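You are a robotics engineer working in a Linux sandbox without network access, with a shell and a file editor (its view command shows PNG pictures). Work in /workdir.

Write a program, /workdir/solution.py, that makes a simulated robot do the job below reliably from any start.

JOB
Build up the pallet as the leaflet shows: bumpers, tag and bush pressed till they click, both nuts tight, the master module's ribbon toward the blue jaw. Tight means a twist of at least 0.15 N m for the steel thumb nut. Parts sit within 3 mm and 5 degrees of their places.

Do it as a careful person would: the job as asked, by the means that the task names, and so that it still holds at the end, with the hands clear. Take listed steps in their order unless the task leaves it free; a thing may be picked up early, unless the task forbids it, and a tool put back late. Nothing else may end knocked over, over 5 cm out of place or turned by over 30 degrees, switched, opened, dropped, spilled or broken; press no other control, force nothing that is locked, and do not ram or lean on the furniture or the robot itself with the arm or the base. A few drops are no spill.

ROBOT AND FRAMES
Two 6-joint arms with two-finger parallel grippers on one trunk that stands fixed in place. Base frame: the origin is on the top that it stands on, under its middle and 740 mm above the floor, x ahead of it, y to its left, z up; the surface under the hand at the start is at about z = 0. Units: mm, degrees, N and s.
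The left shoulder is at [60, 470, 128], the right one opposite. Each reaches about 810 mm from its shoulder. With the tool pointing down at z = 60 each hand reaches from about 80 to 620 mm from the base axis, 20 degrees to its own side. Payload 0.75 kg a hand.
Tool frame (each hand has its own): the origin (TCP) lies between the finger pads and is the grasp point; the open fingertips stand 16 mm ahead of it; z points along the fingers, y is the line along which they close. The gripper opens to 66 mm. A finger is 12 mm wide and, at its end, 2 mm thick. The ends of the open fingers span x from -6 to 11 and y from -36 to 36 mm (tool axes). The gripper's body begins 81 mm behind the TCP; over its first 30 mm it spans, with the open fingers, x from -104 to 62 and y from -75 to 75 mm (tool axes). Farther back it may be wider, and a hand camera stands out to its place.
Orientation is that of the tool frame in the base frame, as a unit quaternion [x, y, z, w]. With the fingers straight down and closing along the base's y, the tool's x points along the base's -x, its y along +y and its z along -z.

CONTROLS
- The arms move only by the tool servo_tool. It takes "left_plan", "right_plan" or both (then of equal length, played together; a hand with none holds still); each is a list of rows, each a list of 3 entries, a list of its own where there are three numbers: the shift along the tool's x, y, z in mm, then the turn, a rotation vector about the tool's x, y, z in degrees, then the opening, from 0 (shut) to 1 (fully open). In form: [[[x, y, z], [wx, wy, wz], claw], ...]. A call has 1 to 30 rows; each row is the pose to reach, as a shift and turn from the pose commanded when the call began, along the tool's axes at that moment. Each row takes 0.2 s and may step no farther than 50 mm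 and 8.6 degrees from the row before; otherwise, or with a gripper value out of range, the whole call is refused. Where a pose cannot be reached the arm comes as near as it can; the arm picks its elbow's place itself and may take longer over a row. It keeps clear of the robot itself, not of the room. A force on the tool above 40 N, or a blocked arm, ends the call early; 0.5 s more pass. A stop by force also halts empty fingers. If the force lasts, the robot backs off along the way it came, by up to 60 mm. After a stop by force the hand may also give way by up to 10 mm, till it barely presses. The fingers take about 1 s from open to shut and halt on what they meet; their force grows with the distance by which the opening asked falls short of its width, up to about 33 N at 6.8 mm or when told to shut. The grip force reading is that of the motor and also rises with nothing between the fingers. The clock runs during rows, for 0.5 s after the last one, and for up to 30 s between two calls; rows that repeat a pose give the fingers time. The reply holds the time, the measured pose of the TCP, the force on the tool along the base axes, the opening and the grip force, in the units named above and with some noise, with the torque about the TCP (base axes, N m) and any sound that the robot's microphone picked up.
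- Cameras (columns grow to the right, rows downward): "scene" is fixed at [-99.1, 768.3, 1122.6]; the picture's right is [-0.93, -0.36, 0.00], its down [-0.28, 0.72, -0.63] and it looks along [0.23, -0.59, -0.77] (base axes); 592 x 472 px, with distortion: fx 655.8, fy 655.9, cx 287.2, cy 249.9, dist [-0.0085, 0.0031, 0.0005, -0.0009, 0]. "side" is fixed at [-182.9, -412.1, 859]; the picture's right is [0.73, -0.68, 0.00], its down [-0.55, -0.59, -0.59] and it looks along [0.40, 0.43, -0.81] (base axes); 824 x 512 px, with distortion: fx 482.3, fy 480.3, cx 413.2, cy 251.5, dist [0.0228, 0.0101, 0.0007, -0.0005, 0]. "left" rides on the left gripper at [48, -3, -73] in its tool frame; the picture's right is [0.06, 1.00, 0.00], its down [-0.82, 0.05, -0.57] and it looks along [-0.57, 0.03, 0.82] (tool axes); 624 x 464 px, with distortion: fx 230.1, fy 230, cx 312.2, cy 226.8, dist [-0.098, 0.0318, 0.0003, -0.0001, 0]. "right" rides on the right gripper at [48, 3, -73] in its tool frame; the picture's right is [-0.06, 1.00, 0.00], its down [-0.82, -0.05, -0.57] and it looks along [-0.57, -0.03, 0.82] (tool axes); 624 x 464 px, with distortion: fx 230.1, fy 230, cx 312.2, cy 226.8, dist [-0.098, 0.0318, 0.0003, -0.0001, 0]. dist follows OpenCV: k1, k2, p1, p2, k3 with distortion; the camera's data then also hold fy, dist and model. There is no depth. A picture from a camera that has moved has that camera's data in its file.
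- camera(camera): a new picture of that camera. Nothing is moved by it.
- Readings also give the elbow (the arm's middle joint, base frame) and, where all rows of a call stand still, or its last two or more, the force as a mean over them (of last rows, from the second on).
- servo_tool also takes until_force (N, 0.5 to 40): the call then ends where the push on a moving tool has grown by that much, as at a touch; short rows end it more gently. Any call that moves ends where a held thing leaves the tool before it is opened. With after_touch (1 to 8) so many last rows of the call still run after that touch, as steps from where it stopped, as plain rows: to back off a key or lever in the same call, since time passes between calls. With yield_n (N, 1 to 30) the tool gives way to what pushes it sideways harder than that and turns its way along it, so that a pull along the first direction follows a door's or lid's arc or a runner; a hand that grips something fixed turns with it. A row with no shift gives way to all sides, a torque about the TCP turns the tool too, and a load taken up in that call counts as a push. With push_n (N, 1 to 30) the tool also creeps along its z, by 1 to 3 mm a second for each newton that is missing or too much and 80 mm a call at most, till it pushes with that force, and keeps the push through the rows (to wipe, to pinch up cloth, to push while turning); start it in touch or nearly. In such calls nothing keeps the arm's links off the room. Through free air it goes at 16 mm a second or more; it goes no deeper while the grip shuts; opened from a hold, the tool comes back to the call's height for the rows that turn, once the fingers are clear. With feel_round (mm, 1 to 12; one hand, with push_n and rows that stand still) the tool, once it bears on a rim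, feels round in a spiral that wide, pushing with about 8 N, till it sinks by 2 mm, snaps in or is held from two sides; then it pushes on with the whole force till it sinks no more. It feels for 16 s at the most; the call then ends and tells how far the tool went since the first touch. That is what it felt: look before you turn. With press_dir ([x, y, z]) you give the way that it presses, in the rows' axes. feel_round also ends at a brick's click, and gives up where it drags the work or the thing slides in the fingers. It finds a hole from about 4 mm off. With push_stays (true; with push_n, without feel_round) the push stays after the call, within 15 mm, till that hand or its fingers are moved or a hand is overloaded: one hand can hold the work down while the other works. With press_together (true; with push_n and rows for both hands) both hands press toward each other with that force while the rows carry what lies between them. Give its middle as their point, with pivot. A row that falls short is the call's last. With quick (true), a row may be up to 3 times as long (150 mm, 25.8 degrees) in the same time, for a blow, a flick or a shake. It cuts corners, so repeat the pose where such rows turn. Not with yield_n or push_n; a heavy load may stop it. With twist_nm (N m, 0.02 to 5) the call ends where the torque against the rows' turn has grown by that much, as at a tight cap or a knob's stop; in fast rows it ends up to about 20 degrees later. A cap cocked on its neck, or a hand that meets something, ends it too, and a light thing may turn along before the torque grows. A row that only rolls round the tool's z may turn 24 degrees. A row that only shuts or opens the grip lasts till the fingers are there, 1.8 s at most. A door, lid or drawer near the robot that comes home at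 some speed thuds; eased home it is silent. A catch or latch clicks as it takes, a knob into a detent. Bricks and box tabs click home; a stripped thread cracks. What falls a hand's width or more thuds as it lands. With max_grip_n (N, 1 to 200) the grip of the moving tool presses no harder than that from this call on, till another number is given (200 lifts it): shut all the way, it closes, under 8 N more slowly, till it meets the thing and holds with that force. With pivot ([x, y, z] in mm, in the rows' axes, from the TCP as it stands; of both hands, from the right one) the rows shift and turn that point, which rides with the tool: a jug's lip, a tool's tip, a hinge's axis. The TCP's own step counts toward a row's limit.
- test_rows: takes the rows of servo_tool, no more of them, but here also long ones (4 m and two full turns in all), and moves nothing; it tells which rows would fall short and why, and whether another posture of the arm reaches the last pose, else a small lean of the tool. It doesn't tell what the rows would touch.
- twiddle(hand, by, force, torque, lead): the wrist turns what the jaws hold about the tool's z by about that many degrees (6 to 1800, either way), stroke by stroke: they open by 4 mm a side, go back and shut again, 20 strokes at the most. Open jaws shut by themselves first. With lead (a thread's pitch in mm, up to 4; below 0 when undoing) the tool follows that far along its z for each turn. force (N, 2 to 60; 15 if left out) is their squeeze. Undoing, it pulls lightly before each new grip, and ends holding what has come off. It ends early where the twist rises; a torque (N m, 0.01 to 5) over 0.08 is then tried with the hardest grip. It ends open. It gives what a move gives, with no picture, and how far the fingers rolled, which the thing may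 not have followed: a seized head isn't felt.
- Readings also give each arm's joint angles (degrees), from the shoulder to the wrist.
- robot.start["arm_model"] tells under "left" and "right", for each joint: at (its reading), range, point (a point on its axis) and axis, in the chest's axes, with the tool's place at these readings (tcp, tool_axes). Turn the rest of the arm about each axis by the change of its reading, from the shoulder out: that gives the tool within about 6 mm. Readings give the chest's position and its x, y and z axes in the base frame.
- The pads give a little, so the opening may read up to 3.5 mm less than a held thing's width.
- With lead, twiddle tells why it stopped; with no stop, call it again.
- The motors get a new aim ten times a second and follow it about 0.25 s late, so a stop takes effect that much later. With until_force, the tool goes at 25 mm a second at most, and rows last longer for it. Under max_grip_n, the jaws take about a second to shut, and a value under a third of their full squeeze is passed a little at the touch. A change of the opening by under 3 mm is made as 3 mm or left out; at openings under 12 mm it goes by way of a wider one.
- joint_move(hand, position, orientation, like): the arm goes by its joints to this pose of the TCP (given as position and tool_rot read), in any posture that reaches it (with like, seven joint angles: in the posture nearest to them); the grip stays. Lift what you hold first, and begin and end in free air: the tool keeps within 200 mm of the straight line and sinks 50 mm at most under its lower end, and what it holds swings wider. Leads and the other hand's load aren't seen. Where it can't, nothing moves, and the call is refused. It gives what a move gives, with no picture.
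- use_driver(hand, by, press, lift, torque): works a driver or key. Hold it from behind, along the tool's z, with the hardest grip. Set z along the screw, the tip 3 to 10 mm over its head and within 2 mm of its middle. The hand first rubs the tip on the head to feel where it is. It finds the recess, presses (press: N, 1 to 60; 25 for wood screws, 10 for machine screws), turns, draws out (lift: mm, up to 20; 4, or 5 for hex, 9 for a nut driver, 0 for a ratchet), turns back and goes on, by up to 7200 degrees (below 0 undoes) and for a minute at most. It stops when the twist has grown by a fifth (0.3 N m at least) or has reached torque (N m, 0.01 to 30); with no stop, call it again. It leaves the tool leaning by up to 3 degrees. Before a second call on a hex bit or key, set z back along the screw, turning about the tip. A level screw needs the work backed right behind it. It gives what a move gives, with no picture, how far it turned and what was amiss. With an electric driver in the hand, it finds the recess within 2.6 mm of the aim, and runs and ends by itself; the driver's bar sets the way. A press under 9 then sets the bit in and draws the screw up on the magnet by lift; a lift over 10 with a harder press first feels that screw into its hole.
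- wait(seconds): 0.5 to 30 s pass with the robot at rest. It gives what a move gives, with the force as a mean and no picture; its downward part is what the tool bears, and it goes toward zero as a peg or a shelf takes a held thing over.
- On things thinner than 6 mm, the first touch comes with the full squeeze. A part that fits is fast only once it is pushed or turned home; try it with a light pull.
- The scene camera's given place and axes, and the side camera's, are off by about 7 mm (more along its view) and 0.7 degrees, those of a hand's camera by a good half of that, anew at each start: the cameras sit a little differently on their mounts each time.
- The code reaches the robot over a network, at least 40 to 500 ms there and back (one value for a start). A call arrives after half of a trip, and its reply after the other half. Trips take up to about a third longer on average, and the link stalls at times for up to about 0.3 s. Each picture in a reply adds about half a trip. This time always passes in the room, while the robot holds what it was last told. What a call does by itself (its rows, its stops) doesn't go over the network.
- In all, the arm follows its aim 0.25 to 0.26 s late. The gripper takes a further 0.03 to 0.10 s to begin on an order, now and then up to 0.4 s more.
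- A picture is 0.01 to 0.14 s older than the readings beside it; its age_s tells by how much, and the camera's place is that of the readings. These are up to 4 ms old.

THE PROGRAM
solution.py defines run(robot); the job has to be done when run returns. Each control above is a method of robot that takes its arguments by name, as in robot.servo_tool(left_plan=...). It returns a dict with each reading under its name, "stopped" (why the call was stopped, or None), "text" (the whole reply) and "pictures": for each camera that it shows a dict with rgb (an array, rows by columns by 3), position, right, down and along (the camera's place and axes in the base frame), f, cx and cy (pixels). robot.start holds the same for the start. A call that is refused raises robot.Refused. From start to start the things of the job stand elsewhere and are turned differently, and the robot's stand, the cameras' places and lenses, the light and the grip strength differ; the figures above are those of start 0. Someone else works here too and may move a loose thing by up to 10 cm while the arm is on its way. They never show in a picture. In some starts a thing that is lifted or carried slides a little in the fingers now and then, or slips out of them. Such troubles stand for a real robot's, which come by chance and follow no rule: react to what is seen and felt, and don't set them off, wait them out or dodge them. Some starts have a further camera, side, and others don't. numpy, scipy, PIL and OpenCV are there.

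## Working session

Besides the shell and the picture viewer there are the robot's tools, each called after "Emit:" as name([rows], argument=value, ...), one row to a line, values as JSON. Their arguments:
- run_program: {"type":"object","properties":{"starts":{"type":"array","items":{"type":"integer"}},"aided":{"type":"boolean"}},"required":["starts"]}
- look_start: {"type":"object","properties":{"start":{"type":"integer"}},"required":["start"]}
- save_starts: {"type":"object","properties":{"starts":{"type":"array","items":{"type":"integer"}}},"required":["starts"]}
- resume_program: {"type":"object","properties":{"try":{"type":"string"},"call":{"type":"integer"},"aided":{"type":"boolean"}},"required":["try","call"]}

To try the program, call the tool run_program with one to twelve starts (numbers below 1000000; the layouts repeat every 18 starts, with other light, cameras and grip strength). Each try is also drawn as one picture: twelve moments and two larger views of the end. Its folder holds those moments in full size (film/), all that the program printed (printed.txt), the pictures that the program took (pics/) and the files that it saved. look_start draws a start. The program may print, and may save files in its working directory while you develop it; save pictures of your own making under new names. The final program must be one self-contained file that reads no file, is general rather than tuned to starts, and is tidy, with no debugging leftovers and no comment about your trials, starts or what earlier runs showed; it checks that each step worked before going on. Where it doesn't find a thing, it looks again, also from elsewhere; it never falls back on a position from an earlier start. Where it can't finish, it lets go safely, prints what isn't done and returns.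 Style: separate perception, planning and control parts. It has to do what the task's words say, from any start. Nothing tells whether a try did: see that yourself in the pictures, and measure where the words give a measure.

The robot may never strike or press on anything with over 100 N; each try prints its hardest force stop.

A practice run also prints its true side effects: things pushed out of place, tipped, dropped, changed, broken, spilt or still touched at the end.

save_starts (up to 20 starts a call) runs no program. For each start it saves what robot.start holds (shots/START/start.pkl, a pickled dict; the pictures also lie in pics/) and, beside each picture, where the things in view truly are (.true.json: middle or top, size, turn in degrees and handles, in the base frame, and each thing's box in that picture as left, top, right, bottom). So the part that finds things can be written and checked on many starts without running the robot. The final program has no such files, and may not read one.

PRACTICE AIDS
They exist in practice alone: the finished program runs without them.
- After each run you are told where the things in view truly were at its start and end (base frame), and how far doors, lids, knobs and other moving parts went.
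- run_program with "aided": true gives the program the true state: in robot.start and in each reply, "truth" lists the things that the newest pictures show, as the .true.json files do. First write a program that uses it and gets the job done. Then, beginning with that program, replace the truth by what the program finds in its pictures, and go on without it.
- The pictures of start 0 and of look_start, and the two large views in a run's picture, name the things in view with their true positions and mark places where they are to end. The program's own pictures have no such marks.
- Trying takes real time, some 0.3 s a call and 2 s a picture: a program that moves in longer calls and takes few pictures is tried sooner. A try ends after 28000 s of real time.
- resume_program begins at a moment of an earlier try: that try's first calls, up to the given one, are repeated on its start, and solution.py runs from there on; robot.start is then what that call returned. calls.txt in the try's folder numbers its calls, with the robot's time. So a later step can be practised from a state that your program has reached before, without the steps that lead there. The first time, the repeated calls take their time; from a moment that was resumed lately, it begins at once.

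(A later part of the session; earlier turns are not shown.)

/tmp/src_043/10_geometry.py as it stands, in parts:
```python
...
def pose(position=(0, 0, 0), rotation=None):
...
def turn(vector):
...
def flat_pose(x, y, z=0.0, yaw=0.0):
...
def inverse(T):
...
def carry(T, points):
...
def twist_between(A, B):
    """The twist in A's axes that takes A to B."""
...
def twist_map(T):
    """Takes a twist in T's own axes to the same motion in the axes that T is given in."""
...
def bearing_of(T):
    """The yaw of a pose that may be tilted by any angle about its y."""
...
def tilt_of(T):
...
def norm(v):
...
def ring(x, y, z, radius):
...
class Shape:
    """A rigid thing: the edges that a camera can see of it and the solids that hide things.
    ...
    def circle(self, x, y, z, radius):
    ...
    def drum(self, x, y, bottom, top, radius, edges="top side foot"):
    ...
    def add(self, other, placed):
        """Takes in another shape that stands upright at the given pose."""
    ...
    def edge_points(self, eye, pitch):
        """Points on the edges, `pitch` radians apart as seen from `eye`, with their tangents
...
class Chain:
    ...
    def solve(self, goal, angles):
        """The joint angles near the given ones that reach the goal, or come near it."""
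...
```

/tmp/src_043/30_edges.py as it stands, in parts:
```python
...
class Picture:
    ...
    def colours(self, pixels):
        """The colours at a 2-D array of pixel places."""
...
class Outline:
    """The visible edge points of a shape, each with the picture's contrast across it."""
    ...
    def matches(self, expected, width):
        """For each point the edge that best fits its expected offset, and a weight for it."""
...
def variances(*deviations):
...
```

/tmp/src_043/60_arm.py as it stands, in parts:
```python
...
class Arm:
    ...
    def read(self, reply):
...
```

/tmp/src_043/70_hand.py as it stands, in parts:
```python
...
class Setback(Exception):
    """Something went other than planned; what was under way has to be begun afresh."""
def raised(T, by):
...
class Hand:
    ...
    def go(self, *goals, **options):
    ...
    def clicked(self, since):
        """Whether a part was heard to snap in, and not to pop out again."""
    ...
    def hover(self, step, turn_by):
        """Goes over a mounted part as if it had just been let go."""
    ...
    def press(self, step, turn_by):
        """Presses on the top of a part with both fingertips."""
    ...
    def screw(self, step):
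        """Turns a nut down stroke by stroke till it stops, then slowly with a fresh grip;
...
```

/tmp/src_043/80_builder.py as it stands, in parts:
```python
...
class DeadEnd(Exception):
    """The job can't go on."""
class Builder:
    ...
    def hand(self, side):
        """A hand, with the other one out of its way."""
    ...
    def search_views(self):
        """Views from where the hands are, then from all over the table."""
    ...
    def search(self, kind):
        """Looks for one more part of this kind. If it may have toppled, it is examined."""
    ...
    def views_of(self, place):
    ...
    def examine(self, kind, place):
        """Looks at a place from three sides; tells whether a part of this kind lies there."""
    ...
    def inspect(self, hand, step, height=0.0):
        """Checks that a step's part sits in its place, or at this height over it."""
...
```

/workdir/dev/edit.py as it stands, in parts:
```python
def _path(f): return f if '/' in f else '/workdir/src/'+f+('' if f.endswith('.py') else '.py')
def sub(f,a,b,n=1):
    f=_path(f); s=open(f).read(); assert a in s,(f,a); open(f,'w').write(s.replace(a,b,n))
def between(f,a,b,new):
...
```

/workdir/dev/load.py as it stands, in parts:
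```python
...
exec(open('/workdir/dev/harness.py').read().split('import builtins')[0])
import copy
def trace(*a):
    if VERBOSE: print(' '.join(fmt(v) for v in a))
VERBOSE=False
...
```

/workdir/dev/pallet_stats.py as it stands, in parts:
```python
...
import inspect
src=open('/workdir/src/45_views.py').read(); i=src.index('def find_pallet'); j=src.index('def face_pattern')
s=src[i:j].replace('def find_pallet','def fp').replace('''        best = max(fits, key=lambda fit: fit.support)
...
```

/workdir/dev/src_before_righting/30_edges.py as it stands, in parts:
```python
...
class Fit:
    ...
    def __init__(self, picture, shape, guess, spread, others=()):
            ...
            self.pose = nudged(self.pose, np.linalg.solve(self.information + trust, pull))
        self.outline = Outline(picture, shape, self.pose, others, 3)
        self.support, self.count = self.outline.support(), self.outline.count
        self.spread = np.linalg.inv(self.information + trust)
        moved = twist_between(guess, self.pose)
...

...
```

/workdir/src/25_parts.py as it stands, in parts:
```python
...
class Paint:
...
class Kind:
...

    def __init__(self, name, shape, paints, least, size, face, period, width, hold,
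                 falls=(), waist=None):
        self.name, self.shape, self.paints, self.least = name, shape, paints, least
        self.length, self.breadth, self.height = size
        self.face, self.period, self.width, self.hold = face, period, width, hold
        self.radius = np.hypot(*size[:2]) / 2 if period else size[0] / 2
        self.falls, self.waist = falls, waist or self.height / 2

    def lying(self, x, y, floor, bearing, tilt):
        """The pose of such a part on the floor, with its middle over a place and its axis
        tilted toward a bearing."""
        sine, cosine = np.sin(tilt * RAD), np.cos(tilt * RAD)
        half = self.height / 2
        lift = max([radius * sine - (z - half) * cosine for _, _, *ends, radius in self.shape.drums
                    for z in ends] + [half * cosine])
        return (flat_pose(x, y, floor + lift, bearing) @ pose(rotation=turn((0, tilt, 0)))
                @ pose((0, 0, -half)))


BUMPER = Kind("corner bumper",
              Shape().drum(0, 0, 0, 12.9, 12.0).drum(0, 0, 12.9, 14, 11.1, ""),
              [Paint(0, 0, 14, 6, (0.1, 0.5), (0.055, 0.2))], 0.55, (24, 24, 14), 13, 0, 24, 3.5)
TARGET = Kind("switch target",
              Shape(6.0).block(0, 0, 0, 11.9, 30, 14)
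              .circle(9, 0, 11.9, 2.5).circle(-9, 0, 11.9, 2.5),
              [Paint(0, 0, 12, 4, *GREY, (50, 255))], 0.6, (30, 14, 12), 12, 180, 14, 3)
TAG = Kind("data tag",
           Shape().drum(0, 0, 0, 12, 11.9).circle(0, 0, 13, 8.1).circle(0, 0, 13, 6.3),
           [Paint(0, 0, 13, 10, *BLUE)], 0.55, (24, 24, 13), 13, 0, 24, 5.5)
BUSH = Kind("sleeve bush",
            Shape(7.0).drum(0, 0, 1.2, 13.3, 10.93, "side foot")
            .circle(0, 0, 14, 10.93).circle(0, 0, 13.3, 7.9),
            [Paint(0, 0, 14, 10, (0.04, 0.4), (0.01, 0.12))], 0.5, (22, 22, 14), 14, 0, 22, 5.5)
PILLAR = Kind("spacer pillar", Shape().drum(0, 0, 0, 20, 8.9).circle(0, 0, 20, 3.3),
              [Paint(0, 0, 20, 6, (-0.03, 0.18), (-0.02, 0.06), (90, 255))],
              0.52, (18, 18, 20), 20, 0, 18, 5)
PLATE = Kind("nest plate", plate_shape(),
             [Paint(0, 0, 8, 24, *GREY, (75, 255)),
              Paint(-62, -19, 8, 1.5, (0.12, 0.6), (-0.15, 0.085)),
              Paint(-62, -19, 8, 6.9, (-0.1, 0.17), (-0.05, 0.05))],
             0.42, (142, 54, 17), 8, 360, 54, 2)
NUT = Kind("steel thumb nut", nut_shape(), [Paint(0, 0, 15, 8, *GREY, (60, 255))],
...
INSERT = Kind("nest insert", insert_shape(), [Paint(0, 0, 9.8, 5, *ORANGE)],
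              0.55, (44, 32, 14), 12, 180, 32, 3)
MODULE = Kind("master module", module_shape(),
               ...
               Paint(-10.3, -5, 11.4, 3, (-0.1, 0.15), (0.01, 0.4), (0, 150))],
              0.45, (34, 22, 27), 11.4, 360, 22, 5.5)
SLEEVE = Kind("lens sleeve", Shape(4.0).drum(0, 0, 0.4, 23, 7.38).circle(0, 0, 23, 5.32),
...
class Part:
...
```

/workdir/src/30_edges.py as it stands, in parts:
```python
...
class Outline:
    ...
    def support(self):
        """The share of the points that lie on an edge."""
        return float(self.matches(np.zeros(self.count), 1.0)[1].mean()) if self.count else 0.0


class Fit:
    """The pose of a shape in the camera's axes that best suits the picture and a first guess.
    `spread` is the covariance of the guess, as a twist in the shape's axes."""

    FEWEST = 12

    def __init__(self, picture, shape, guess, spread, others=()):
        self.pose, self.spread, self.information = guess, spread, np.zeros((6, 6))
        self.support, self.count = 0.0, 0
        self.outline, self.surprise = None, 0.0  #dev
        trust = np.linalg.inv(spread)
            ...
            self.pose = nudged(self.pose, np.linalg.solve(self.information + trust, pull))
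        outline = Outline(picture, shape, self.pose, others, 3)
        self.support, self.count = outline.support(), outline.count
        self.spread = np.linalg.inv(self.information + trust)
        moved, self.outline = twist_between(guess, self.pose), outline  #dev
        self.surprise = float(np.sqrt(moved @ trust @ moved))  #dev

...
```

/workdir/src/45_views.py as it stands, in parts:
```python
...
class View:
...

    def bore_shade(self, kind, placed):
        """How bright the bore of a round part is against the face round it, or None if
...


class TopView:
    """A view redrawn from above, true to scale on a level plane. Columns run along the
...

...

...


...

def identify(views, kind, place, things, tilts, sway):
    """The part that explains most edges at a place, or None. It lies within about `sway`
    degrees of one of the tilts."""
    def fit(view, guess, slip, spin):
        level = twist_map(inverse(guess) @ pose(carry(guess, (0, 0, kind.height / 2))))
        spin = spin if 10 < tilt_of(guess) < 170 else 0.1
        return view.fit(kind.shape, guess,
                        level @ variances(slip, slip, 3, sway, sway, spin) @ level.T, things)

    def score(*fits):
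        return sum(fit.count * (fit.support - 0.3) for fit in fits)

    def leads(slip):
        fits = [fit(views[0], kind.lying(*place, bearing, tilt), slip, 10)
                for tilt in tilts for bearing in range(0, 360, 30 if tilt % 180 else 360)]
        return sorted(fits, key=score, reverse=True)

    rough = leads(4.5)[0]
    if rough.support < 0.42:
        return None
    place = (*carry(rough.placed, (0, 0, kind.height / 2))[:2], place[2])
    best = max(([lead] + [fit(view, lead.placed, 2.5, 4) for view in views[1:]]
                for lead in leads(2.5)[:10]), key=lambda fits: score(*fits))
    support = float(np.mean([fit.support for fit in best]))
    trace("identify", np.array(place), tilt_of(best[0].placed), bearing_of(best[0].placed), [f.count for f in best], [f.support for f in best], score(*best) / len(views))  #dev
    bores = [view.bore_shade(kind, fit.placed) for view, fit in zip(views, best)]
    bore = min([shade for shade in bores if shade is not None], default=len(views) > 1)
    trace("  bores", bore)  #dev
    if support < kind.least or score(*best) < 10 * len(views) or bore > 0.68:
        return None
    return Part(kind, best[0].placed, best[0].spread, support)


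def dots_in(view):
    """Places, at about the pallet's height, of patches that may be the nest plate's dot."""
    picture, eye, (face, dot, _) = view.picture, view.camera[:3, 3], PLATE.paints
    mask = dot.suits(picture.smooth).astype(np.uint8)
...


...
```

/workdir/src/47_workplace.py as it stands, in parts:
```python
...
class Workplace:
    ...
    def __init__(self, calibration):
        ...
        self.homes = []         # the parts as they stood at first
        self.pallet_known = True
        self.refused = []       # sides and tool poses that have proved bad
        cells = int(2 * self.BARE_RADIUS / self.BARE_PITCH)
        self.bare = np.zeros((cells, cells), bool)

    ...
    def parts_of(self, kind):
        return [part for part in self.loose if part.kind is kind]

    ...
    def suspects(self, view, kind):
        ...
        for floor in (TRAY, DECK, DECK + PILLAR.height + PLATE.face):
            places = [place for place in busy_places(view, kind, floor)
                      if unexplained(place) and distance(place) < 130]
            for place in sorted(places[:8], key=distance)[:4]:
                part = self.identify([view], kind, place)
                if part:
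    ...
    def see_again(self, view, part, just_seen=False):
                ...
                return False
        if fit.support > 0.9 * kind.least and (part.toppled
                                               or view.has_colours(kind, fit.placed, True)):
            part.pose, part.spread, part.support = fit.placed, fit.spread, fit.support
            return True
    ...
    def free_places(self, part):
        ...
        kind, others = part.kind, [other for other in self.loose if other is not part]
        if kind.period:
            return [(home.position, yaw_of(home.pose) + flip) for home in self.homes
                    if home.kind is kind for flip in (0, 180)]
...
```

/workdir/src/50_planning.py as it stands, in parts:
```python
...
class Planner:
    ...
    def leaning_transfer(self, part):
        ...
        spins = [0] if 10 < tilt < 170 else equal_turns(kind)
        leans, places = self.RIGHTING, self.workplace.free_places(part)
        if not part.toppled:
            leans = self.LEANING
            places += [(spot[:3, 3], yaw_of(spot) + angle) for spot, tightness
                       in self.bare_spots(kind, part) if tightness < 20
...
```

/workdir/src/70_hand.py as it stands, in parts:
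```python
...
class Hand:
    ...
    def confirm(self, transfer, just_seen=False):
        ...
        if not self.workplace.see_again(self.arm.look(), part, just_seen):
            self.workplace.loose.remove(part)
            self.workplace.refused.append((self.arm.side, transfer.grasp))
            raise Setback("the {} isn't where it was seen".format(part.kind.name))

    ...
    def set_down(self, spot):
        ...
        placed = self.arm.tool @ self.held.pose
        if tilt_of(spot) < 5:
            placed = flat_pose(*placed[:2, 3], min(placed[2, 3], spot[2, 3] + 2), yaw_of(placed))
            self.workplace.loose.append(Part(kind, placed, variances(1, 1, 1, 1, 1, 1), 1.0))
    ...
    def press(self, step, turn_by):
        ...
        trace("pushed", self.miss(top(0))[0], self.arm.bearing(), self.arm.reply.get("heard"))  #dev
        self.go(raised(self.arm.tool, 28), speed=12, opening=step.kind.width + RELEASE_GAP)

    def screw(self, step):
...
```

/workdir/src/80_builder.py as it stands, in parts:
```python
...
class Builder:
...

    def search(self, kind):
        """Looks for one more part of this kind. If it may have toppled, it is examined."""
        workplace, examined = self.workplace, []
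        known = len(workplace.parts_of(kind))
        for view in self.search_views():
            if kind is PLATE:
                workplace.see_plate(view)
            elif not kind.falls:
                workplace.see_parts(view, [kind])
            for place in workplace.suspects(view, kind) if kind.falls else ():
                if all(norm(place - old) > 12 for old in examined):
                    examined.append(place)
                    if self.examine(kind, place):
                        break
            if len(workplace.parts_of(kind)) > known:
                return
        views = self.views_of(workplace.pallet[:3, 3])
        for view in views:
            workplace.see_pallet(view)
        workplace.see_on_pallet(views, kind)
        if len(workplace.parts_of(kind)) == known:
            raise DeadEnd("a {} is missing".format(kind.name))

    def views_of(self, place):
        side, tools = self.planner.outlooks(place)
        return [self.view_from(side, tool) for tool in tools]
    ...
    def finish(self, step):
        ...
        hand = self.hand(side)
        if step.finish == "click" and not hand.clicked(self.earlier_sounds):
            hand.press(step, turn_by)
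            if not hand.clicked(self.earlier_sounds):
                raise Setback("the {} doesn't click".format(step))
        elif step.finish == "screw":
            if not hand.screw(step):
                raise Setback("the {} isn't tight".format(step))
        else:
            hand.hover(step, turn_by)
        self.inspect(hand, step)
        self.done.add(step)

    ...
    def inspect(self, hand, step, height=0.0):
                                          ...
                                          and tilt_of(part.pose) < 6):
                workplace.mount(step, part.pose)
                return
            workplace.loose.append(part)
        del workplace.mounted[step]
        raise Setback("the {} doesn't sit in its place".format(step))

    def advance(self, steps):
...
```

```bash
cd /workdir; OMP_NUM_THREADS=1 python3 dev/peek.py 3 2 210,90,420,250 045_start125:605,607,609 045_start126:281,283,309 045_start127:684,686,689; cat src/60_arm.py; sed -n 1,95p src/50_planning.py
```

```text
# ======================================================================================
# Control: one arm
# ======================================================================================

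class Arm:
    """Moves the tool to true poses. Each joint trails its aim by an amount that depends on
    the way it last went, so the aim is set joint by joint, with that play taken up."""

    ROW_MM, ROW_DEG = 46.0, 8.0

    def __init__(self, robot, side, chain, calibration, sounds):
        self.robot, self.side, self.chain, self.calibration = robot, side, chain, calibration
        self.sounds = sounds        # all that the robot has heard
        self.opening = FULL_OPENING
        self.read(robot.start)
        self.aim = self.angles.copy()
        self.bias = np.zeros(6)

    # ---- readings

    def read(self, reply):
        side = self.side
        self.reply = reply
        told = np.array(reply[side + "_joint angles"], float)[Chain.JOINTS]
        T, J = self.chain.forward(told)
        rotation = Rotation.from_quat(reply[side + "_tool_rot"]).as_matrix()
        miss = np.r_[reply[side + "_position"] - T[:3, 3], turn_vector(rotation @ T[:3, :3].T)]
        weight = np.array([1, 1, 1, 1.5, 1.5, 1.5])[:, None]
        self.angles = told + np.linalg.solve(J.T @ (weight * J) + 2 * np.eye(6),
                                             (weight * J).T @ miss)
        self.width = float(reply[side + "_gripper_width"])
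        self.force = np.array(reply[side + "_wrist_force"], float)
        self.torque = np.array(reply[side + "_torque"], float)
        return reply

    def listen(self, reply):
        if reply.get("heard"):
            self.sounds.append(str(reply["heard"]))

    def view_in(self, reply):
        return View(Picture(reply["pictures"][self.side]), self.calibration, self.side,
                    self.angles, self.width)

    def look(self):
        reply = self.robot.camera(camera=self.side)
        self.robot.note(angles=self.angles, width=self.width, side=self.side, cal=self.calibration.values.copy())  #dev
        self.listen(reply)
        return self.view_in(reply)

    @property
    def tool(self):
        return self.calibration.tool(self.side, self.angles)

    def angles_for(self, goal, near):
        """The readings at which the tool is truly at the goal."""
        offsets = self.calibration.offsets(self.side, near)
        true = self.chain.solve(goal, near + offsets)
        return true - self.calibration.offsets(self.side, true - offsets)

    # ---- the joints' play

    def play(self, angles):
        """How far each joint stands from its aim when it rises, and when it falls."""
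        shoulder, elbow = -self.chain.forward(angles)[1][2, 1:3] / RAD / 300
        rising = np.array([-0.18, 0.12 * shoulder - 0.15, -0.1, -0.18, -0.3, -0.25])
        falling = np.array([0.15, 1.58 * shoulder + 0.1, 0.9 * elbow, 0.2, 0.25, 0.2])
        return rising + self.bias, falling + self.bias

    def learn_play(self, before):
        rising, falling = self.play(self.angles)
        lag, went = self.angles - self.aim, self.angles - before
        edge = np.where(went > 0, rising, falling)
        moved = np.abs(went) > (0.1, 0.25, 0.25, 0.4, 0.4, 0.4)
        self.bias += 0.7 * np.where(moved, lag - edge, lag - np.clip(lag, rising, falling))

    def resync(self):
        """After the robot has changed its aim by itself."""
        self.bias[:] = 0
        self.aim = self.angles - np.mean(self.play(self.angles), axis=0)

    # ---- moving

    def servo(self, twists, aim, **options):
        """Plays rows that end at the given joint aim; tells whether nothing stopped them."""
        claw = float(np.clip(self.opening / FULL_OPENING, 0, 1))
        rows = [[t[:3].tolist(), t[3:].tolist(), claw] for t in twists]
        reply = self.read(self.robot.servo_tool(**{self.side + "_plan": rows}, **options))
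        self.aim = aim
        self.listen(reply)
        if reply["stopped"] or any("out of reach" in key for key in reply):
            self.resync()
            return False
        return True

    def send(self, aims):
        """Plays a list of joint aims as rows."""
        steps, last = [], self.aim
        for aim in aims:
            step = twist_between(self.chain.place(last), self.chain.place(aim))
            count = int(max(norm(step[:3]) / self.ROW_MM, norm(step[3:]) / self.ROW_DEG)) + 1
            steps += [last + (aim - last) * (k + 1) / count for k in range(count)]
            last = aim
        for first in range(0, len(steps), 30):
            origin = self.chain.place(self.aim)
            twists = [twist_between(origin, self.chain.place(aim))
                      for aim in steps[first:first + 30]]
            if not self.servo(twists, steps[first:first + 30][-1]):
                return False
        return True

    def aims_along(self, path, ignore):
        """Aims that lead the joints through a list of readings; the first takes up play."""
        aims, here, aim = [], self.angles, self.aim
        for angles in path:
            change = angles - here
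            going = np.abs(change) > ignore
            lag = np.where(change > 0, *self.play(angles))
            if not aims:
                aims.append(np.where(going, here - lag, aim))
            here = np.where(going, angles, here)
            aim = np.where(going, angles - lag, aim)
            aims.append(aim)
        return aims

    def path_to(self, goals, speed):
        """Readings along straight lines through the goals, with the wrist kept in range."""
        path, start, angles = [], self.tool, self.angles
        for goal in goals:
            ends = []
            for T in (start, goal):
                yaw = yaw_of(T @ DOWN)
                lean = turn_vector(T[:3, :3] @ hand_pose((0, 0, 0), yaw)[:3, :3].T)
                ends.append(np.r_[T[:3, 3], lean, wrap(yaw - self.chain.heading(T[:3, 3]))])
            change = twist_between(start, goal)
            count = int(max(norm(change[:3]) / speed, norm(change[3:]) / 6.0,
                            abs(ends[1][6] - ends[0][6]) / 7.0)) + 1
            for k in range(count):
                mix = ends[0] + (ends[1] - ends[0]) * (k + 1) / count
                T = hand_pose(mix[:3], mix[6] + self.chain.heading(mix[:3]))
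                angles = self.angles_for(pose(mix[:3], turn(mix[3:6]) @ T[:3, :3]), angles)
                path.append(angles)
            start = goal
        return path

    def move(self, *goals, speed=30.0, opening=None, rest=1):
        """Goes through the goals in free air; tells whether nothing stopped the arm."""
        if opening is not None:
            self.opening = opening
        path = self.path_to(goals, speed)
        before = path[-2] if len(path) > 1 else self.angles
        aims = self.aims_along(path, (0.02, 0.04, 0.04, 0.1, 0.1, 0.1))
        done = self.send(aims + aims[-1:] * rest)
        if done:
            self.learn_play(before)
        return done

    def nudge(self, shift, spin=0.0):
        """Adds a small shift and turn about the upright, both in base axes, to the aim."""
        J = self.chain.forward(self.angles + self.calibration.offsets(self.side, self.angles))[1]
        change = np.linalg.solve(J, np.r_[shift, 0, 0, spin])
        aim = self.aim + change
        reversed_aim = self.angles + change - np.where(change > 0, *self.play(self.angles))
        if np.sign(change[0]) * (reversed_aim[0] - aim[0]) > 0 and abs(change[0]) > 0.06:
            aim[0] = reversed_aim[0]
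        return self.send([aim])

    @property
    def rolled(self):
        """How far the wrist is rolled about the tool's z, which points down."""
        return self.chain.roll_sign * self.angles[5]

    def roll(self, by, pace=22.0, **options):
        shares = np.linspace(0, 1, int(abs(by) / pace) + 2)[1:]
        return self.servo(np.outer(shares, (0, 0, 0, 0, 0, by)),
                          self.aim + (0, 0, 0, 0, 0, self.chain.roll_sign * by), **options)

    def push(self, newtons):
        """Pushes along the tool's z."""
        self.servo(np.zeros((6, 6)), self.aim, push_n=newtons)
        self.resync()

    def set_opening(self, opening):
        self.opening = opening
        return self.send([self.aim])

    def bearing(self):
        """The upward force on the tool, as the shoulder's torque tells it."""
        wrist = carry(self.tool, self.chain.wrist) - self.chain.shoulder
        outward = wrist[:2] / norm(wrist[:2])
        return self.force[2] - self.force[:2] @ outward * wrist[2] / norm(wrist[:2])


# ======================================================================================
# Planning: which hand takes which part where, and how it is turned
# ======================================================================================

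PICK_GAP, RELEASE_GAP = 16.0, 11.0      # how much wider than a part the fingers open
TURNING_ROOM = 160.0                    # between the mast's axis and a hand that turns
NEVER = 1000.0                          # the cost of what can't be done


def grasp_on(kind, placed, grip, lean=0.0):
    """The tool's pose for taking a part, turned by `grip` against it. A nut is held near the
    axis that the wrist rolls about, other parts in the middle of the fingertips."""
    if tilt_of(placed) <= ASKEW:
        half = (0, 0, kind.height / 2)
        placed = flat_pose(*carry(placed, half) - half, yaw_of(placed))
    tips = pose((0, 0, kind.hold + 0.05 * abs(lean)), turn((0, lean, 0)) @ turn((0, 0, grip)))
    return placed @ tips @ pose((1.5 if kind is NUT else TIP_X, 0, TIP_Z)) @ DOWN


def grasp_across(kind, placed, grip, lean):
    """The tool's pose for taking a toppled part by its waist, leaning the way that it lies."""
    rotation = turn((0, 0, bearing_of(placed))) @ turn((0, lean, 0)) @ turn((0, 0, grip))
    waist = carry(placed, (0, 0, kind.waist))
    tips = 5.0 if tilt_of(placed) < 135 else 0.5
    return pose(waist, rotation) @ pose((TIP_X, 0, TIP_Z - tips)) @ DOWN


def equal_turns(kind):
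    return np.arange(0, 360, kind.period or 15)


def finger_points(opening):
    """Points round the lower part of both fingers, in the tool's axes."""
    return np.array([(x, side * (opening / 2 + y), TIP_Z - up)
                     for up in (0, 7, 14, 22, 32, 45) for side in (1, -1)
                     for x in (-1.5 - 0.37 * up, TIP_X, 8.4 + 0.2 * up)
                     for y in (0.1 * up, 2 + 0.44 * up)])


def off_mast(tool):
    """The nearest pose at which the hand can turn any way without meeting the mast."""
    place = tool[:2, 3]
    return pose((*place * max(TURNING_ROOM / norm(place) - 1, 0), 0)) @ tool


def likeliest_offset(stalls):
    """Where a seat most likely lies from where it is seen, given the offsets at which a part
    didn't go in."""
    places = np.array(list(itertools.product(np.arange(-8, 9) * 0.3, repeat=2)))
    chance = np.exp(-0.5 * (places ** 2).sum(1) / 1.0 ** 2)
    for stall in stalls:
        chance *= 1 - 0.6 * np.exp(-0.5 * ((places - stall) ** 2).sum(1) / 0.6 ** 2)
    return places[chance.argmax()]


class Transfer:
    """A hand takes a part, whose axes are first turned by `source_turn`, with the given grip
    and lean. It goes to a step's seat, turned by `seat_turn`, or else to a spot on the table."""

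    def __init__(self, cost, side, part, grip, source_turn, step=None, seat_turn=0.0, spot=None,
                 lean=0.0):
        self.cost, self.side, self.part, self.grip, self.lean = cost, side, part, grip, lean
        self.source_turn, self.step, self.seat_turn, self.spot = source_turn, step, seat_turn, spot

    @property
    def source(self):
        return self.part.pose @ flat_pose(0, 0, 0, self.source_turn)

    @property
    def grasp(self):
        grasp = grasp_across if self.part.toppled else grasp_on
        return grasp(self.part.kind, self.source, self.grip, self.lean)


class Planner:
    """Weighs the ways of moving a part by how well the arms reach and the fingers fit."""

    BODY = np.array([(x, y, -81) for x in np.linspace(-104, 75, 16)
                     for y in np.linspace(-75, 75, 13)]
                    + [(66, y, -60) for y in np.linspace(-24, 24, 5)])      # and the camera
    # The grip, the lean at the pick and the most lean back at the set-down:
    RIGHTING = ((0, 0, 43), (0, 32, 43), (180, 0, 32), (180, 43, 32))
    LEANING = tuple(itertools.product((0, 180), (-34, -22, 0, 22, 34), (43,)))

    def __init__(self, workplace, chains):
        self.workplace, self.chains = workplace, chains

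    def strain(self, side, tool, least_slack=0.0):
        """A cost for how near a pose comes to the arm's limits, the robot or the leaflet."""
        chain = self.chains[side]
        roll = abs(wrap(yaw_of(tool @ DOWN) - chain.heading(tool[:3, 3])))
        slack = chain.slack(pose((0, 0, 12)) @ tool)
        if roll > 166 or slack < least_slack:
```

View /tmp/a.png

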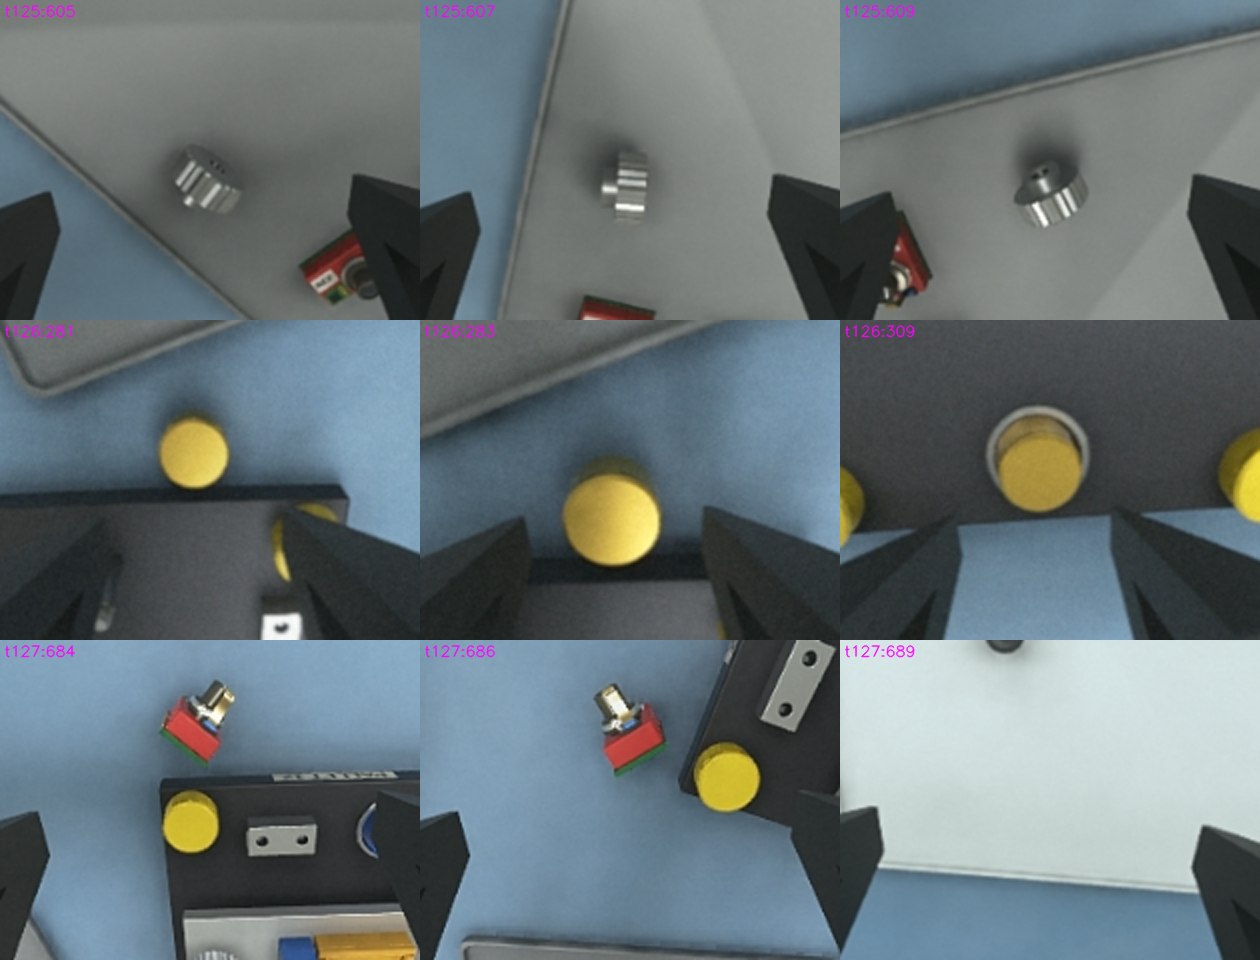

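```bash
cd /workdir; sed -n 1,98p src/10_geometry.py; sed -n 113,127p src/10_geometry.py; sed -n 150,161p src/10_geometry.py; sed -n 207,228p src/10_geometry.py; ls dev; cat dev/resume.py; OMP_NUM_THREADS=1 python3 dev/calls.py 045_start126 334 341
```

```text
"""Builds up the pallet as its leaflet shows.

Perception fits models of the pallet and the parts to the edges in the hand cameras' pictures.
The pallet also serves to calibrate the arms, whose readings are off by some millimetres.
Planning chooses a hand and a grip for each part, and a stop on the table where one hand can't
take it all the way. Control carries the part there, feels it into its seat, and presses it till
it clicks or screws it tight. A step counts as done only when the part has then been seen in its
place; a part that has been moved or has slipped is searched for and taken again.
"""

import itertools

import cv2
import numpy as np
from scipy.spatial import ConvexHull
from scipy.spatial.transform import Rotation

# ======================================================================================
# Geometry. A pose is a 4 x 4 matrix, a twist is (shift in mm, turn in degrees).
# ======================================================================================

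RAD = np.pi / 180


def pose(position=(0, 0, 0), rotation=None):
    T = np.eye(4)
    T[:3, 3] = position
    if rotation is not None:
        T[:3, :3] = rotation
    return T


def turn(vector):
    return cv2.Rodrigues(np.asarray(vector, float) * RAD)[0]


def turn_vector(rotation):
    return Rotation.from_matrix(rotation).as_rotvec(degrees=True)


def flat_pose(x, y, z=0.0, yaw=0.0):
    return pose((x, y, z), turn((0, 0, yaw)))


def inverse(T):
    return pose(-T[:3, :3].T @ T[:3, 3], T[:3, :3].T)


def carry(T, points):
    return np.asarray(points, float) @ T[:3, :3].T + T[:3, 3]


def nudged(T, twist):
    """The pose shifted along and turned about its own axes."""
    return T @ pose(twist[:3], turn(twist[3:]))


def twist_between(A, B):
    """The twist in A's axes that takes A to B."""
    D = inverse(A) @ B
    return np.r_[D[:3, 3], turn_vector(D[:3, :3])]


def cross_matrix(v):
    return np.array([[0, -v[2], v[1]], [v[2], 0, -v[0]], [-v[1], v[0], 0]])


def twist_map(T):
    """Takes a twist in T's own axes to the same motion in the axes that T is given in."""
    R = T[:3, :3]
    return np.block([[R, cross_matrix(T[:3, 3]) @ R * RAD], [np.zeros((3, 3)), R]])


def yaw_of(T):
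    return np.arctan2(T[1, 0] - T[0, 1], T[0, 0] + T[1, 1]) / RAD


def bearing_of(T):
    """The yaw of a pose that may be tilted by any angle about its y."""
    return np.arctan2(-T[0, 1], T[1, 1]) / RAD


def tilt_of(T):
    return np.arccos(np.clip(T[2, 2], -1, 1)) / RAD


def wrap(angle, period=360.0):
    return (angle + period / 2) % period - period / 2


def norm(v):
    return float(np.linalg.norm(v))


def ring(x, y, z, radius):
    angle = np.arange(12) * np.pi / 6
    return np.c_[x + radius * np.cos(angle), y + radius * np.sin(angle), np.full(12, z)]

    def circle(self, x, y, z, radius):
        self.circles.append((x, y, z, radius))
        return self

    def rectangle(self, x, y, z, length, width):
        corners = [(x + i * length / 2, y + j * width / 2, z)
                   for i, j in ((-1, -1), (1, -1), (1, 1), (-1, 1))]
        for k in range(4):
            self.line(corners[k], corners[(k + 1) % 4])
        return self

    def hull(self, points):
        self.hulls.append(np.unique(ConvexHull(points).equations.round(6), axis=0))
        return self

    def add(self, other, placed):
        """Takes in another shape that stands upright at the given pose."""
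        def moved(x, y):
            return tuple(carry(placed, (x, y, 0))[:2])
        lift, back = placed[2, 3], inverse(placed)
        self.lines += [(carry(placed, a), carry(placed, b)) for a, b in other.lines]
        self.circles += [(*moved(x, y), z + lift, r) for x, y, z, r in other.circles]
        for own, theirs in ((self.flanks, other.flanks), (self.drums, other.drums)):
            own += [(*moved(x, y), low + lift, high + lift, r) for x, y, low, high, r in theirs]
        self.hulls += [planes @ back for planes in other.hulls]
        return self

            enter = np.where(rate < 0, meet, 0).max(1).clip(0, None)
            leave = np.where(rate > 0, meet, 1).min(1).clip(None, 1)
            hidden |= enter < leave
        return hidden

    def clearance(self, points):
        """About how far each point lies outside the solids."""
        gap = np.full(len(points), np.inf)
        for x, y, bottom, top, radius in self.drums:
            sideways = np.hypot(points[:, 0] - x, points[:, 1] - y) - radius
            gap = np.minimum(gap, np.maximum.reduce([sideways, points[:, 2] - top,
                                                     bottom - points[:, 2]]))
        for planes in self.hulls:
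            gap = np.minimum(gap, (points @ planes[:, :3].T + planes[:, 3]).max(1))
        return gap


def clearance(points, things, within=320):
    """About how far the nearest point lies outside the (shape, pose) pairs round about."""
    points = np.asarray(points, float)
    middle = points.mean(0)
    return min([shape.clearance(carry(inverse(placed), points)).min() for shape, placed in things
arm_fit.py
ba.py
ba0.pkl
ba0.py
base0.py
brief.py
build.sh
calls.py
colstat.py
common.py
data15.py
det.py
det15.py
edit.py
exp10.py
exp12.py
exp13.py
exp14.py
exp17.py
exp18.py
exp20.py
exp23.py
exp7.py
exp8.py
exp9.py
exp_drop.py
exp_feel.py
exp_homes.py
exp_paths.py
exp_plate.py
exp_topple.py
final.sh
final_043.py
finger_fit.py
harness.py
inhand.py
kin0.py
lagfit.py
load.py
mounts.pkl
pallet_fit.py
pallet_stats.py
palposes.pkl
parts_fit.py
parts_left.pkl
parts_right.pkl
peek.py
replay12.py
resume.py
rings.py
show.py
src_before_righting
stats15.py
summ.py
test_pal.py
topple_data.py
tr.py
import sys,pickle,base64,subprocess
d,n=sys.argv[1],int(sys.argv[2]); S=pickle.load(open(f'/workdir/runs/{d}/states.pkl','rb'))
open('/tmp/resume_part.py','w').write('\nRESUME=(%d,%r)\n'%(n,base64.b64encode(S[n]).decode()))
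subprocess.run(['/workdir/dev/build.sh','dev/harness.py','/tmp/resume_part.py']+sys.argv[3:])
334 1 [0.1 -0.0 3.0] 0.26  at [0.0 0.0 0.0] bear 29 F [-4.5 -8.5 26.6] w 16.4  
335 1 [0.1 -0.0 3.0] 0.26  at [-0.0 -0.0 -0.1] bear 32 F [-5.9 -10.3 29.4] w 16.4  
336 1 [0.2 -0.0 3.0] 0.26  at [0.0 0.1 -0.1] bear 34 F [-6.1 -11.6 31.7] w 16.4  
337 1 [0.1 -0.0 1.8] 0.26  at [0.1 0.2 -0.2] bear 37 F [-6.9 -11.6 33.9] w 16.4  
338 6 [0.0 0.0 0.0] 0.26 {'push_n': 30} at [0.2 0.3 -0.2] bear 34 F [-7.1 -14.2 31.1] w 16.4  
339 5 [-3.9 2.3 -44.7] 0.50  at [-0.1 0.8 -13.1] bear -5 F [5.8 13.5 -2.1] w 30.0  stopped in row 2 (right hand):
340 3 [-3.8 2.1 -47.2] 0.50  at [0.2 1.1 30.2] bear -4 F [0.0 -1.1 -3.8] w 32.8  
341 3 [3.9 -7.1 38.1] 0.26  at [0.4 -0.0 17.9] bear 2 F [0.6 1.8 2.4] w 16.8  
```

```bash
cd /workdir; cp -r src dev/src_045; cat > /tmp/e2.py <<'E'
exec(open('/workdir/dev/edit.py').read())
sub('10_geometry','import itertools\n','import copy\nimport itertools\n')
# ---- kinds
between('25_parts','    def __init__(self, name, shape, paints, least, size','BUMPER = Kind(','''    def __init__(self, name, shape, paints, least, size, face, period, width, hold,
                 falls=(90,), waist=None):
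        self.name, self.shape, self.paints, self.least = name, shape, paints, least
        self.length, self.breadth, self.height = size
        self.face, self.period, self.width, self.hold = face, period, width, hold
        self.radius = np.hypot(*size[:2]) / 2 if period else size[0] / 2
        self.falls, self.waist = falls, waist or self.height / 2
        self.outline = np.vstack([shape.edge_points(np.array([0, 0, 1e4]), 2e-4)[0], (0, 0, 0)])

    def turned(self, angle):
        """The same kind with its shape turned about its z, so that it topples onto another
        side when it is tilted about its y."""
        other, spin = copy.copy(self), flat_pose(0, 0, 0, angle)
        other.shape = Shape(self.shape.contrast).add(self.shape, spin)
        other.outline = carry(spin, self.outline)
        if angle % 180:
            other.length, other.breadth, other.width = self.breadth, self.length, self.length
        return other

    def bottom(self, placed):
        """The height of the lowest point of such a part."""
        return carry(placed, self.outline)[:, 2].min()

    def lying(self, x, y, floor, bearing, tilt):
        """The pose of such a part on the floor, with its middle over a place and its axis
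        tilted toward a bearing."""
        tilted = pose(rotation=turn((0, tilt, 0))) @ pose((0, 0, -self.height / 2))
        return flat_pose(x, y, floor - self.bottom(tilted), bearing) @ tilted

    def ways_to_lie(self, place, tilts):
        """Poses at a place, about 30 degrees apart, each with the kind turned to suit it."""
        sides = [self] + [self.turned(angle) for angle in range(90, self.period, 90)]
        return [(kind, kind.lying(*place, bearing, tilt)) for tilt in tilts
                for kind in (sides if 45 < tilt < 180 else [self])
                for bearing in range(0, 360 if tilt % 180 else self.period or 1, 30)]


''')
sub('25_parts','''Shape().drum(0, 0, 0, 12.9, 12.0).drum(0, 0, 12.9, 14, 11.1, ""),
              [Paint(0, 0, 14, 6, (0.1, 0.5), (0.055, 0.2))], 0.55, (24, 24, 14), 13, 0, 24, 3.5)''',
'''Shape().drum(0, 0, 0, 12.9, 12.0).drum(0, 0, 12.9, 14, 11.1, "").circle(0, 0, 0, 4.2),
              [Paint(0, 0, 14, 6, (0.1, 0.5), (0.055, 0.2))],
              0.55, (24, 24, 14), 13, 0, 24, 3.5, (90, 180))''')
sub('25_parts','''*BLUE)], 0.55, (24, 24, 13), 13, 0, 24, 5.5)''','''*BLUE)], 0.55, (24, 24, 13), 13, 0, 24, 5.5, (90, 180))''')
sub('25_parts','''(0.01, 0.12))], 0.5, (22, 22, 14), 14, 0, 22, 5.5)''','''(0.01, 0.12))],
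            0.5, (22, 22, 14), 14, 0, 22, 5.5, (90, 180))''')
sub('25_parts','8, 360, 54, 2)','8, 360, 54, 2, ())')
sub('25_parts','12, 180, 32, 3)','12, 180, 32, 3, (90, 180))')
sub('25_parts','11.4, 360, 22, 5.5)','11.4, 360, 22, 5.5, (90, 113, 135, 180), 6.5)')
# ---- edges
sub('30_edges','''        return float(self.matches(np.zeros(self.count), 1.0)[1].mean()) if self.count else 0.0
''','''        return float(self.matches(np.zeros(self.count), 1.0)[1].mean()) if self.count else 0.0

    def least_support(self):
        """The same among the edges of the direction that is borne out worst."""
        weight, N = self.matches(np.zeros(self.count), 1.0)[1], self.normals
        shares = np.linalg.solve(N.T @ N + np.eye(2), N.T @ (weight[:, None] * N))
        return float(np.linalg.eigvals(shares).real.min())
''')
sub('30_edges','''        self.support, self.count = 0.0, 0
        self.outline, self.surprise = None, 0.0  #dev''','''        self.support, self.count, self.outline = 0.0, 0, None
        self.surprise = 0.0  #dev''')
sub('30_edges','''        outline = Outline(picture, shape, self.pose, others, 3)
        self.support, self.count = outline.support(), outline.count
''','''        self.outline = Outline(picture, shape, self.pose, others, 3)
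        self.support, self.count = self.outline.support(), self.outline.count
''')
sub('30_edges','moved, self.outline = twist_between(guess, self.pose), outline  #dev','moved = twist_between(guess, self.pose)  #dev')
# ---- views
between('45_views','    def bore_shade(','class TopView','''    def hue_share(self, kind, middle):
        """How much of the picture about this point has the colour of such a part."""
        spots = np.vstack([ring(*middle, share * kind.radius) for share in (0.2, 0.45, 0.7)])
        pixels, free = self.shows(spots)
        return float(np.mean(kind.paints[0].suits(self.picture.colours(pixels[None])[0]) & free))


''')
between('45_views','def identify(','def dots_in','''def identify(views, kind, place, things, tilts, sway):
    """The part that explains most edges at a place, or None. It lies within about `sway`
    degrees of one of the tilts."""
    def fit(view, turned, guess, slip, spin):
        level = twist_map(inverse(guess) @ pose(carry(guess, (0, 0, kind.height / 2))))
        spin = spin if kind.period or 10 < tilt_of(guess) < 170 else 0.1
        return view.fit(turned.shape, guess,
                        level @ variances(slip, slip, 3, sway, sway, spin) @ level.T, things)

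    def score(reading):
        return sum(fit.count * (fit.support - 0.3) for fit in reading[1:])

    def leads(slip):
        return sorted(((turned, fit(views[0], turned, guess, slip, 10))
                       for turned, guess in kind.ways_to_lie(place, tilts)), key=score)[-10:]

    def middle(fit):
        return carry(fit.placed, (0, 0, kind.height / 2))

    _, rough = leads(4.5)[-1]
    if rough.support < 0.42:
        return None
    place = (*middle(rough)[:2], place[2])
    turned, *fits = best = max(
        ((turned, lead, *(fit(view, turned, lead.placed, 2.5, 4) for view in views[1:]))
         for turned, lead in leads(2.5)), key=score)
    support = float(np.mean([fit.support for fit in fits]))
    all_round = np.mean([fit.count and fit.outline.least_support() for fit in fits])
    hue = max(view.hue_share(kind, middle(fit)) for view, fit in zip(views, fits))
    trace("identify", kind.name[-6:], middle(fits[0]), tilt_of(fits[0].placed), bearing_of(fits[0].placed), turned.width, [f.count for f in fits], [f.support for f in fits], score(best) / len(views), "round", all_round, "hue", hue)  #dev
    if support < 0.45 or score(best) < 10 * len(views) or all_round < 0.35 or hue < 0.15:
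        return None
    return Part(turned, fits[0].placed, fits[0].spread, support)


''')
# ---- workplace
sub('47_workplace','''        self.pallet_known = True
        self.refused''','''        self.pallet_known = True
        self.upset = False      # whether the part that is needed may have been toppled
        self.refused''')
sub('47_workplace','if part.kind is kind]','if part.kind.name == kind.name]')
sub('47_workplace','''            places = [place for place in busy_places(view, kind, floor)
                      if unexplained(place) and distance(place) < 130]
''','''            places = [place for place in busy_places(view, kind, floor)
                      if unexplained(place) and distance(place) < 130
                      and view.hue_share(kind, place + (0, 0, kind.height / 2)) > 0.1]
''')
sub('47_workplace','''        if kind.period:
            return [(home.position, yaw_of''','''        if kind.period and not part.toppled:
            return [(home.position, yaw_of''')
sub('47_workplace','''        if fit.support > 0.9 * kind.least and (part.toppled
                                               or view.has_colours(kind, fit.placed, True)):
''','''        if (fit.support > 0.38 if part.toppled
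                else fit.support > 0.9 * kind.least and view.has_colours(kind, fit.placed, True)):
''')
# ---- planning
sub('50_planning','''    tips = 5.0 if tilt_of(placed) < 135 else 0.5
''','''    tips = np.clip(waist[2] - kind.bottom(placed) - 5, 0.5, 5)
''')
sub('50_planning','''        leans, places = self.RIGHTING, self.workplace.free_places(part)
        if not part.toppled:
            leans = self.LEANING
''','''        leans = self.RIGHTING if part.toppled else self.LEANING
        places = self.workplace.free_places(part)
        if tilt < 100:      # a part that will be left on its side might roll off the bare table
''')
# ---- hand
sub('70_hand','''        self.workplace.loose.remove(part)
        if not -4.5''','''        self.workplace.loose.remove(part)
        self.workplace.upset = True
        if not -4.5''')
sub('70_hand','''        if tilt_of(spot) < 5:
''','''        if tilt_of(spot) < 5 and tilt_of(self.held.origin) < 30:
''')
sub('70_hand','''        self.go(raised(self.arm.tool, 28), speed=12, opening=step.kind.width + RELEASE_GAP)
''','''        above = raised(self.arm.tool, 28)
        self.go(above, speed=12)
        self.go(above, opening=step.kind.width + RELEASE_GAP)
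''')
# ---- builder
between('80_builder','    def search(self, kind):','    def views_of','''    def search(self, kind):
        """Looks for one more part of this kind: at first among the upright ones, if there is
        no reason to think that it has toppled."""
        workplace, examined = self.workplace, []
        known, upset, workplace.upset = len(workplace.parts_of(kind)), workplace.upset, True
        for view in self.search_views():
            if kind is PLATE:
                workplace.see_plate(view)
            elif not upset:
                workplace.see_parts(view, [kind])
            for place in workplace.suspects(view, kind) if upset and kind.falls else ():
                if all(norm(place - old) > 12 for old in examined):
                    examined.append(place)
                    if self.examine(kind, place):
                        break
            if len(workplace.parts_of(kind)) > known:
                return
        views = self.views_of(workplace.pallet[:3, 3])
        for view in views:
            workplace.see_pallet(view)
        workplace.see_on_pallet(views, kind)
        if upset and len(workplace.parts_of(kind)) == known:
            raise DeadEnd("a {} is missing".format(kind.name))

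''')
sub('80_builder','''                workplace.mount(step, part.pose)
                return
''','''                workplace.mount(step, part.pose)
                workplace.upset = False
                return
''')
sub('80_builder','''        if step.finish == "click" and not hand.clicked(self.earlier_sounds):
            hand.press(step, turn_by)
            if not hand.clicked(self.earlier_sounds):
                raise Setback("the {} doesn't click".format(step))
        elif step.finish == "screw":
            if not hand.screw(step):
                raise Setback("the {} isn't tight".format(step))
        else:
            hand.hover(step, turn_by)
        self.inspect(hand, step)
''','''        if step.finish == "click" and not hand.clicked(self.earlier_sounds):
            hand.press(step, turn_by)
        elif step.finish == "screw":
            if not hand.screw(step):
                raise Setback("the {} isn't tight".format(step))
        else:
            hand.hover(step, turn_by)
        self.inspect(hand, step)
        if step.finish == "click" and not hand.clicked(self.earlier_sounds):
            raise Setback("the {} doesn't click".format(step))
''')
sub('80_builder','''        del workplace.mounted[step]
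''','''        del workplace.mounted[step]
        workplace.upset = True
''')
E
python3 /tmp/e2.py; cat dev/exp_drop.py; cat dev/exp_topple.py | head -40; grep -n "doesn't click" -B14 runs/045_start125/trace.txt | cut -c1-150 | head -40
```

```text
# full job, but the first nut that is carried to a seat is let fall on the way (at the chosen moment)
_insert=Hand.insert; DROPPED=[]
def insert(self,step,seat_turn):
    if step.kind is NUT and not DROPPED:
        DROPPED.append(1); k=int(ROBOT.start['left_position'][0]*10)%3; o=self.held.origin[:3,3]; s=self.workplace.seat(step)[:3,3]
        share,height,tilt=((0,25,30),(0.15,45,40),(0.85,75,30))[k]; p=o+share*(s-o); print('DROP',k)
        T=self.arm.tool; yaw=yaw_of(T@DOWN); self.go(raised(T,60))
        self.go(hand_pose((p[0],p[1],height+25),yaw)@pose(rotation=turn((0,-tilt,0))))
        self.arm.set_opening(45); self.arm.set_opening(0); self.checked(True)
    _insert(self,step,seat_turn)
Hand.insert=insert

def experiment(b):
    """topple a nut by known poses, then let the program's own code find and right it"""
    w=b.workplace; kind=NUT; real_confirm=Hand.confirm; real_held=Workplace.see_held
    def truth_near(p):
        return min([t for t in ROBOT.truth if t['name']==kind.name],key=lambda t:norm(np.array(t['centre'][:2])-p[:2]))
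    def cost(nut,side,bearing):
        c=0; chain=b.hands[side].arm.chain
        for lean,tilt in ((-35,0),(45,80),(-35,90)):
            part=Part(kind,kind.lying(*nut.position,bearing,tilt),None,1); tool=grasp_across(kind,part.pose,180,lean)
            c+=b.planner.strain(side,tool)+0.5*max(0,12-clearance(carry(tool,Planner.BODY),w.things(nut)))
            if c>=NEVER or not chain.reaches(tool): return NEVER
        return c
    class T(Transfer):
        grasp=property(lambda s: grasp_across(s.part.kind,s.source,s.grip,s.lean))
    costs={(nut,side,a):cost(nut,side,a) for nut in w.parts_of(NUT) for side in SIDES for a in range(0,360,15)}; nut,side,bearing=min(costs,key=costs.get)
    hand=b.hand(side); x,y,_=nut.position
    v=b.view_from(side,hand_pose((x,y,80),0))
    if not w.see_again(v,nut): print('moved'); return
    x,y,z=nut.position; gauge=np.array(truth_near(nut.position)['centre'])-nut.position-(0,0,kind.height/2); gauge[2]=0
    part=nut; part.pose=kind.lying(x,y,z,bearing,0)
    Hand.confirm=lambda self,*a,**k: None; Workplace.see_held=lambda self,view,held: True
    for tilt,rest in ((80,90),(170,180))[:PASSES]:
        t=T(0,side,part,180,0,lean=-35); hand.pick(t); hand.held.meant=inverse(t.grasp)@t.source; hand.held.pose=inverse(hand.arm.tool)@t.source
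        hand.set_down(kind.lying(x,y,z,bearing,tilt))
        b.view_from(side,hand_pose((x,y,100),0)); t=truth_near(np.array([x,y])); print('toppled',t['centre'],t['tilt'])
        part=Part(kind,kind.lying(*(np.array(t['centre'])-gauge)[:2],z,bearing,rest),variances(1,1,1,1,1,1),1); w.loose.append(part)
    w.loose.remove(part); Hand.confirm=real_confirm; Workplace.see_held=real_held
    for k in range(12):
        checkpoint('state',b)
        try:
            b.put_back()
            if len(w.parts_of(NUT))<2:
                b.search(NUT); p=w.loose[-1]; t=truth_near(p.position); print('found',fmt(p.position),round(tilt_of(p.pose)),round(bearing_of(p.pose)),fmt(p.support),'truth',t['centre'],t['tilt'])
                continue
            bad=[p for p in w.parts_of(NUT) if p.toppled]
            if not bad: break
            t=b.planner.righting(bad[0])
            if t is None: print('no righting'); break
            print('righting',t.side,t.grip,t.lean,fmt(t.cost),fmt(tilt_of(t.spot)),fmt(t.spot[:2,3]),round(bearing_of(t.spot)))
82-129 ===== right finish corner bumper at (66, 66)
83-132   low [-0.8 -2.2 10.5 0.1] 0.00 4.65 
84-133   low [-0.8 -2.0 10.0 0.1] 1.17 4.16 
85-134   low [-0.9 -0.7 9.9 -0.2] 3.79 4.09 
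86-135   low [-0.4 0.0 9.9 -0.1] 4.94 5.21 
87-136   press [-0.4 0.1 1.7] 8.62 None
88-137   press [-0.3 0.5 1.5] 11.88 None
89-138   press [-0.1 0.9 0.8] 12.11 None
90-139   press [-0.1 1.0 0.5] 18.44 None
91-140   press [0.0 1.1 0.4] 23.78 None
92-141   press [-0.0 1.1 0.3] 22.94 None
93-142   press [0.1 1.2 0.3] 26.80 None
94-143   press [0.3 1.0 0.2] 28.89 None
95-144 pushed [0.4 1.2 0.1] 35.95 None
96:145 PRINT Trying again: the corner bumper at (66, 66) doesn't click
```

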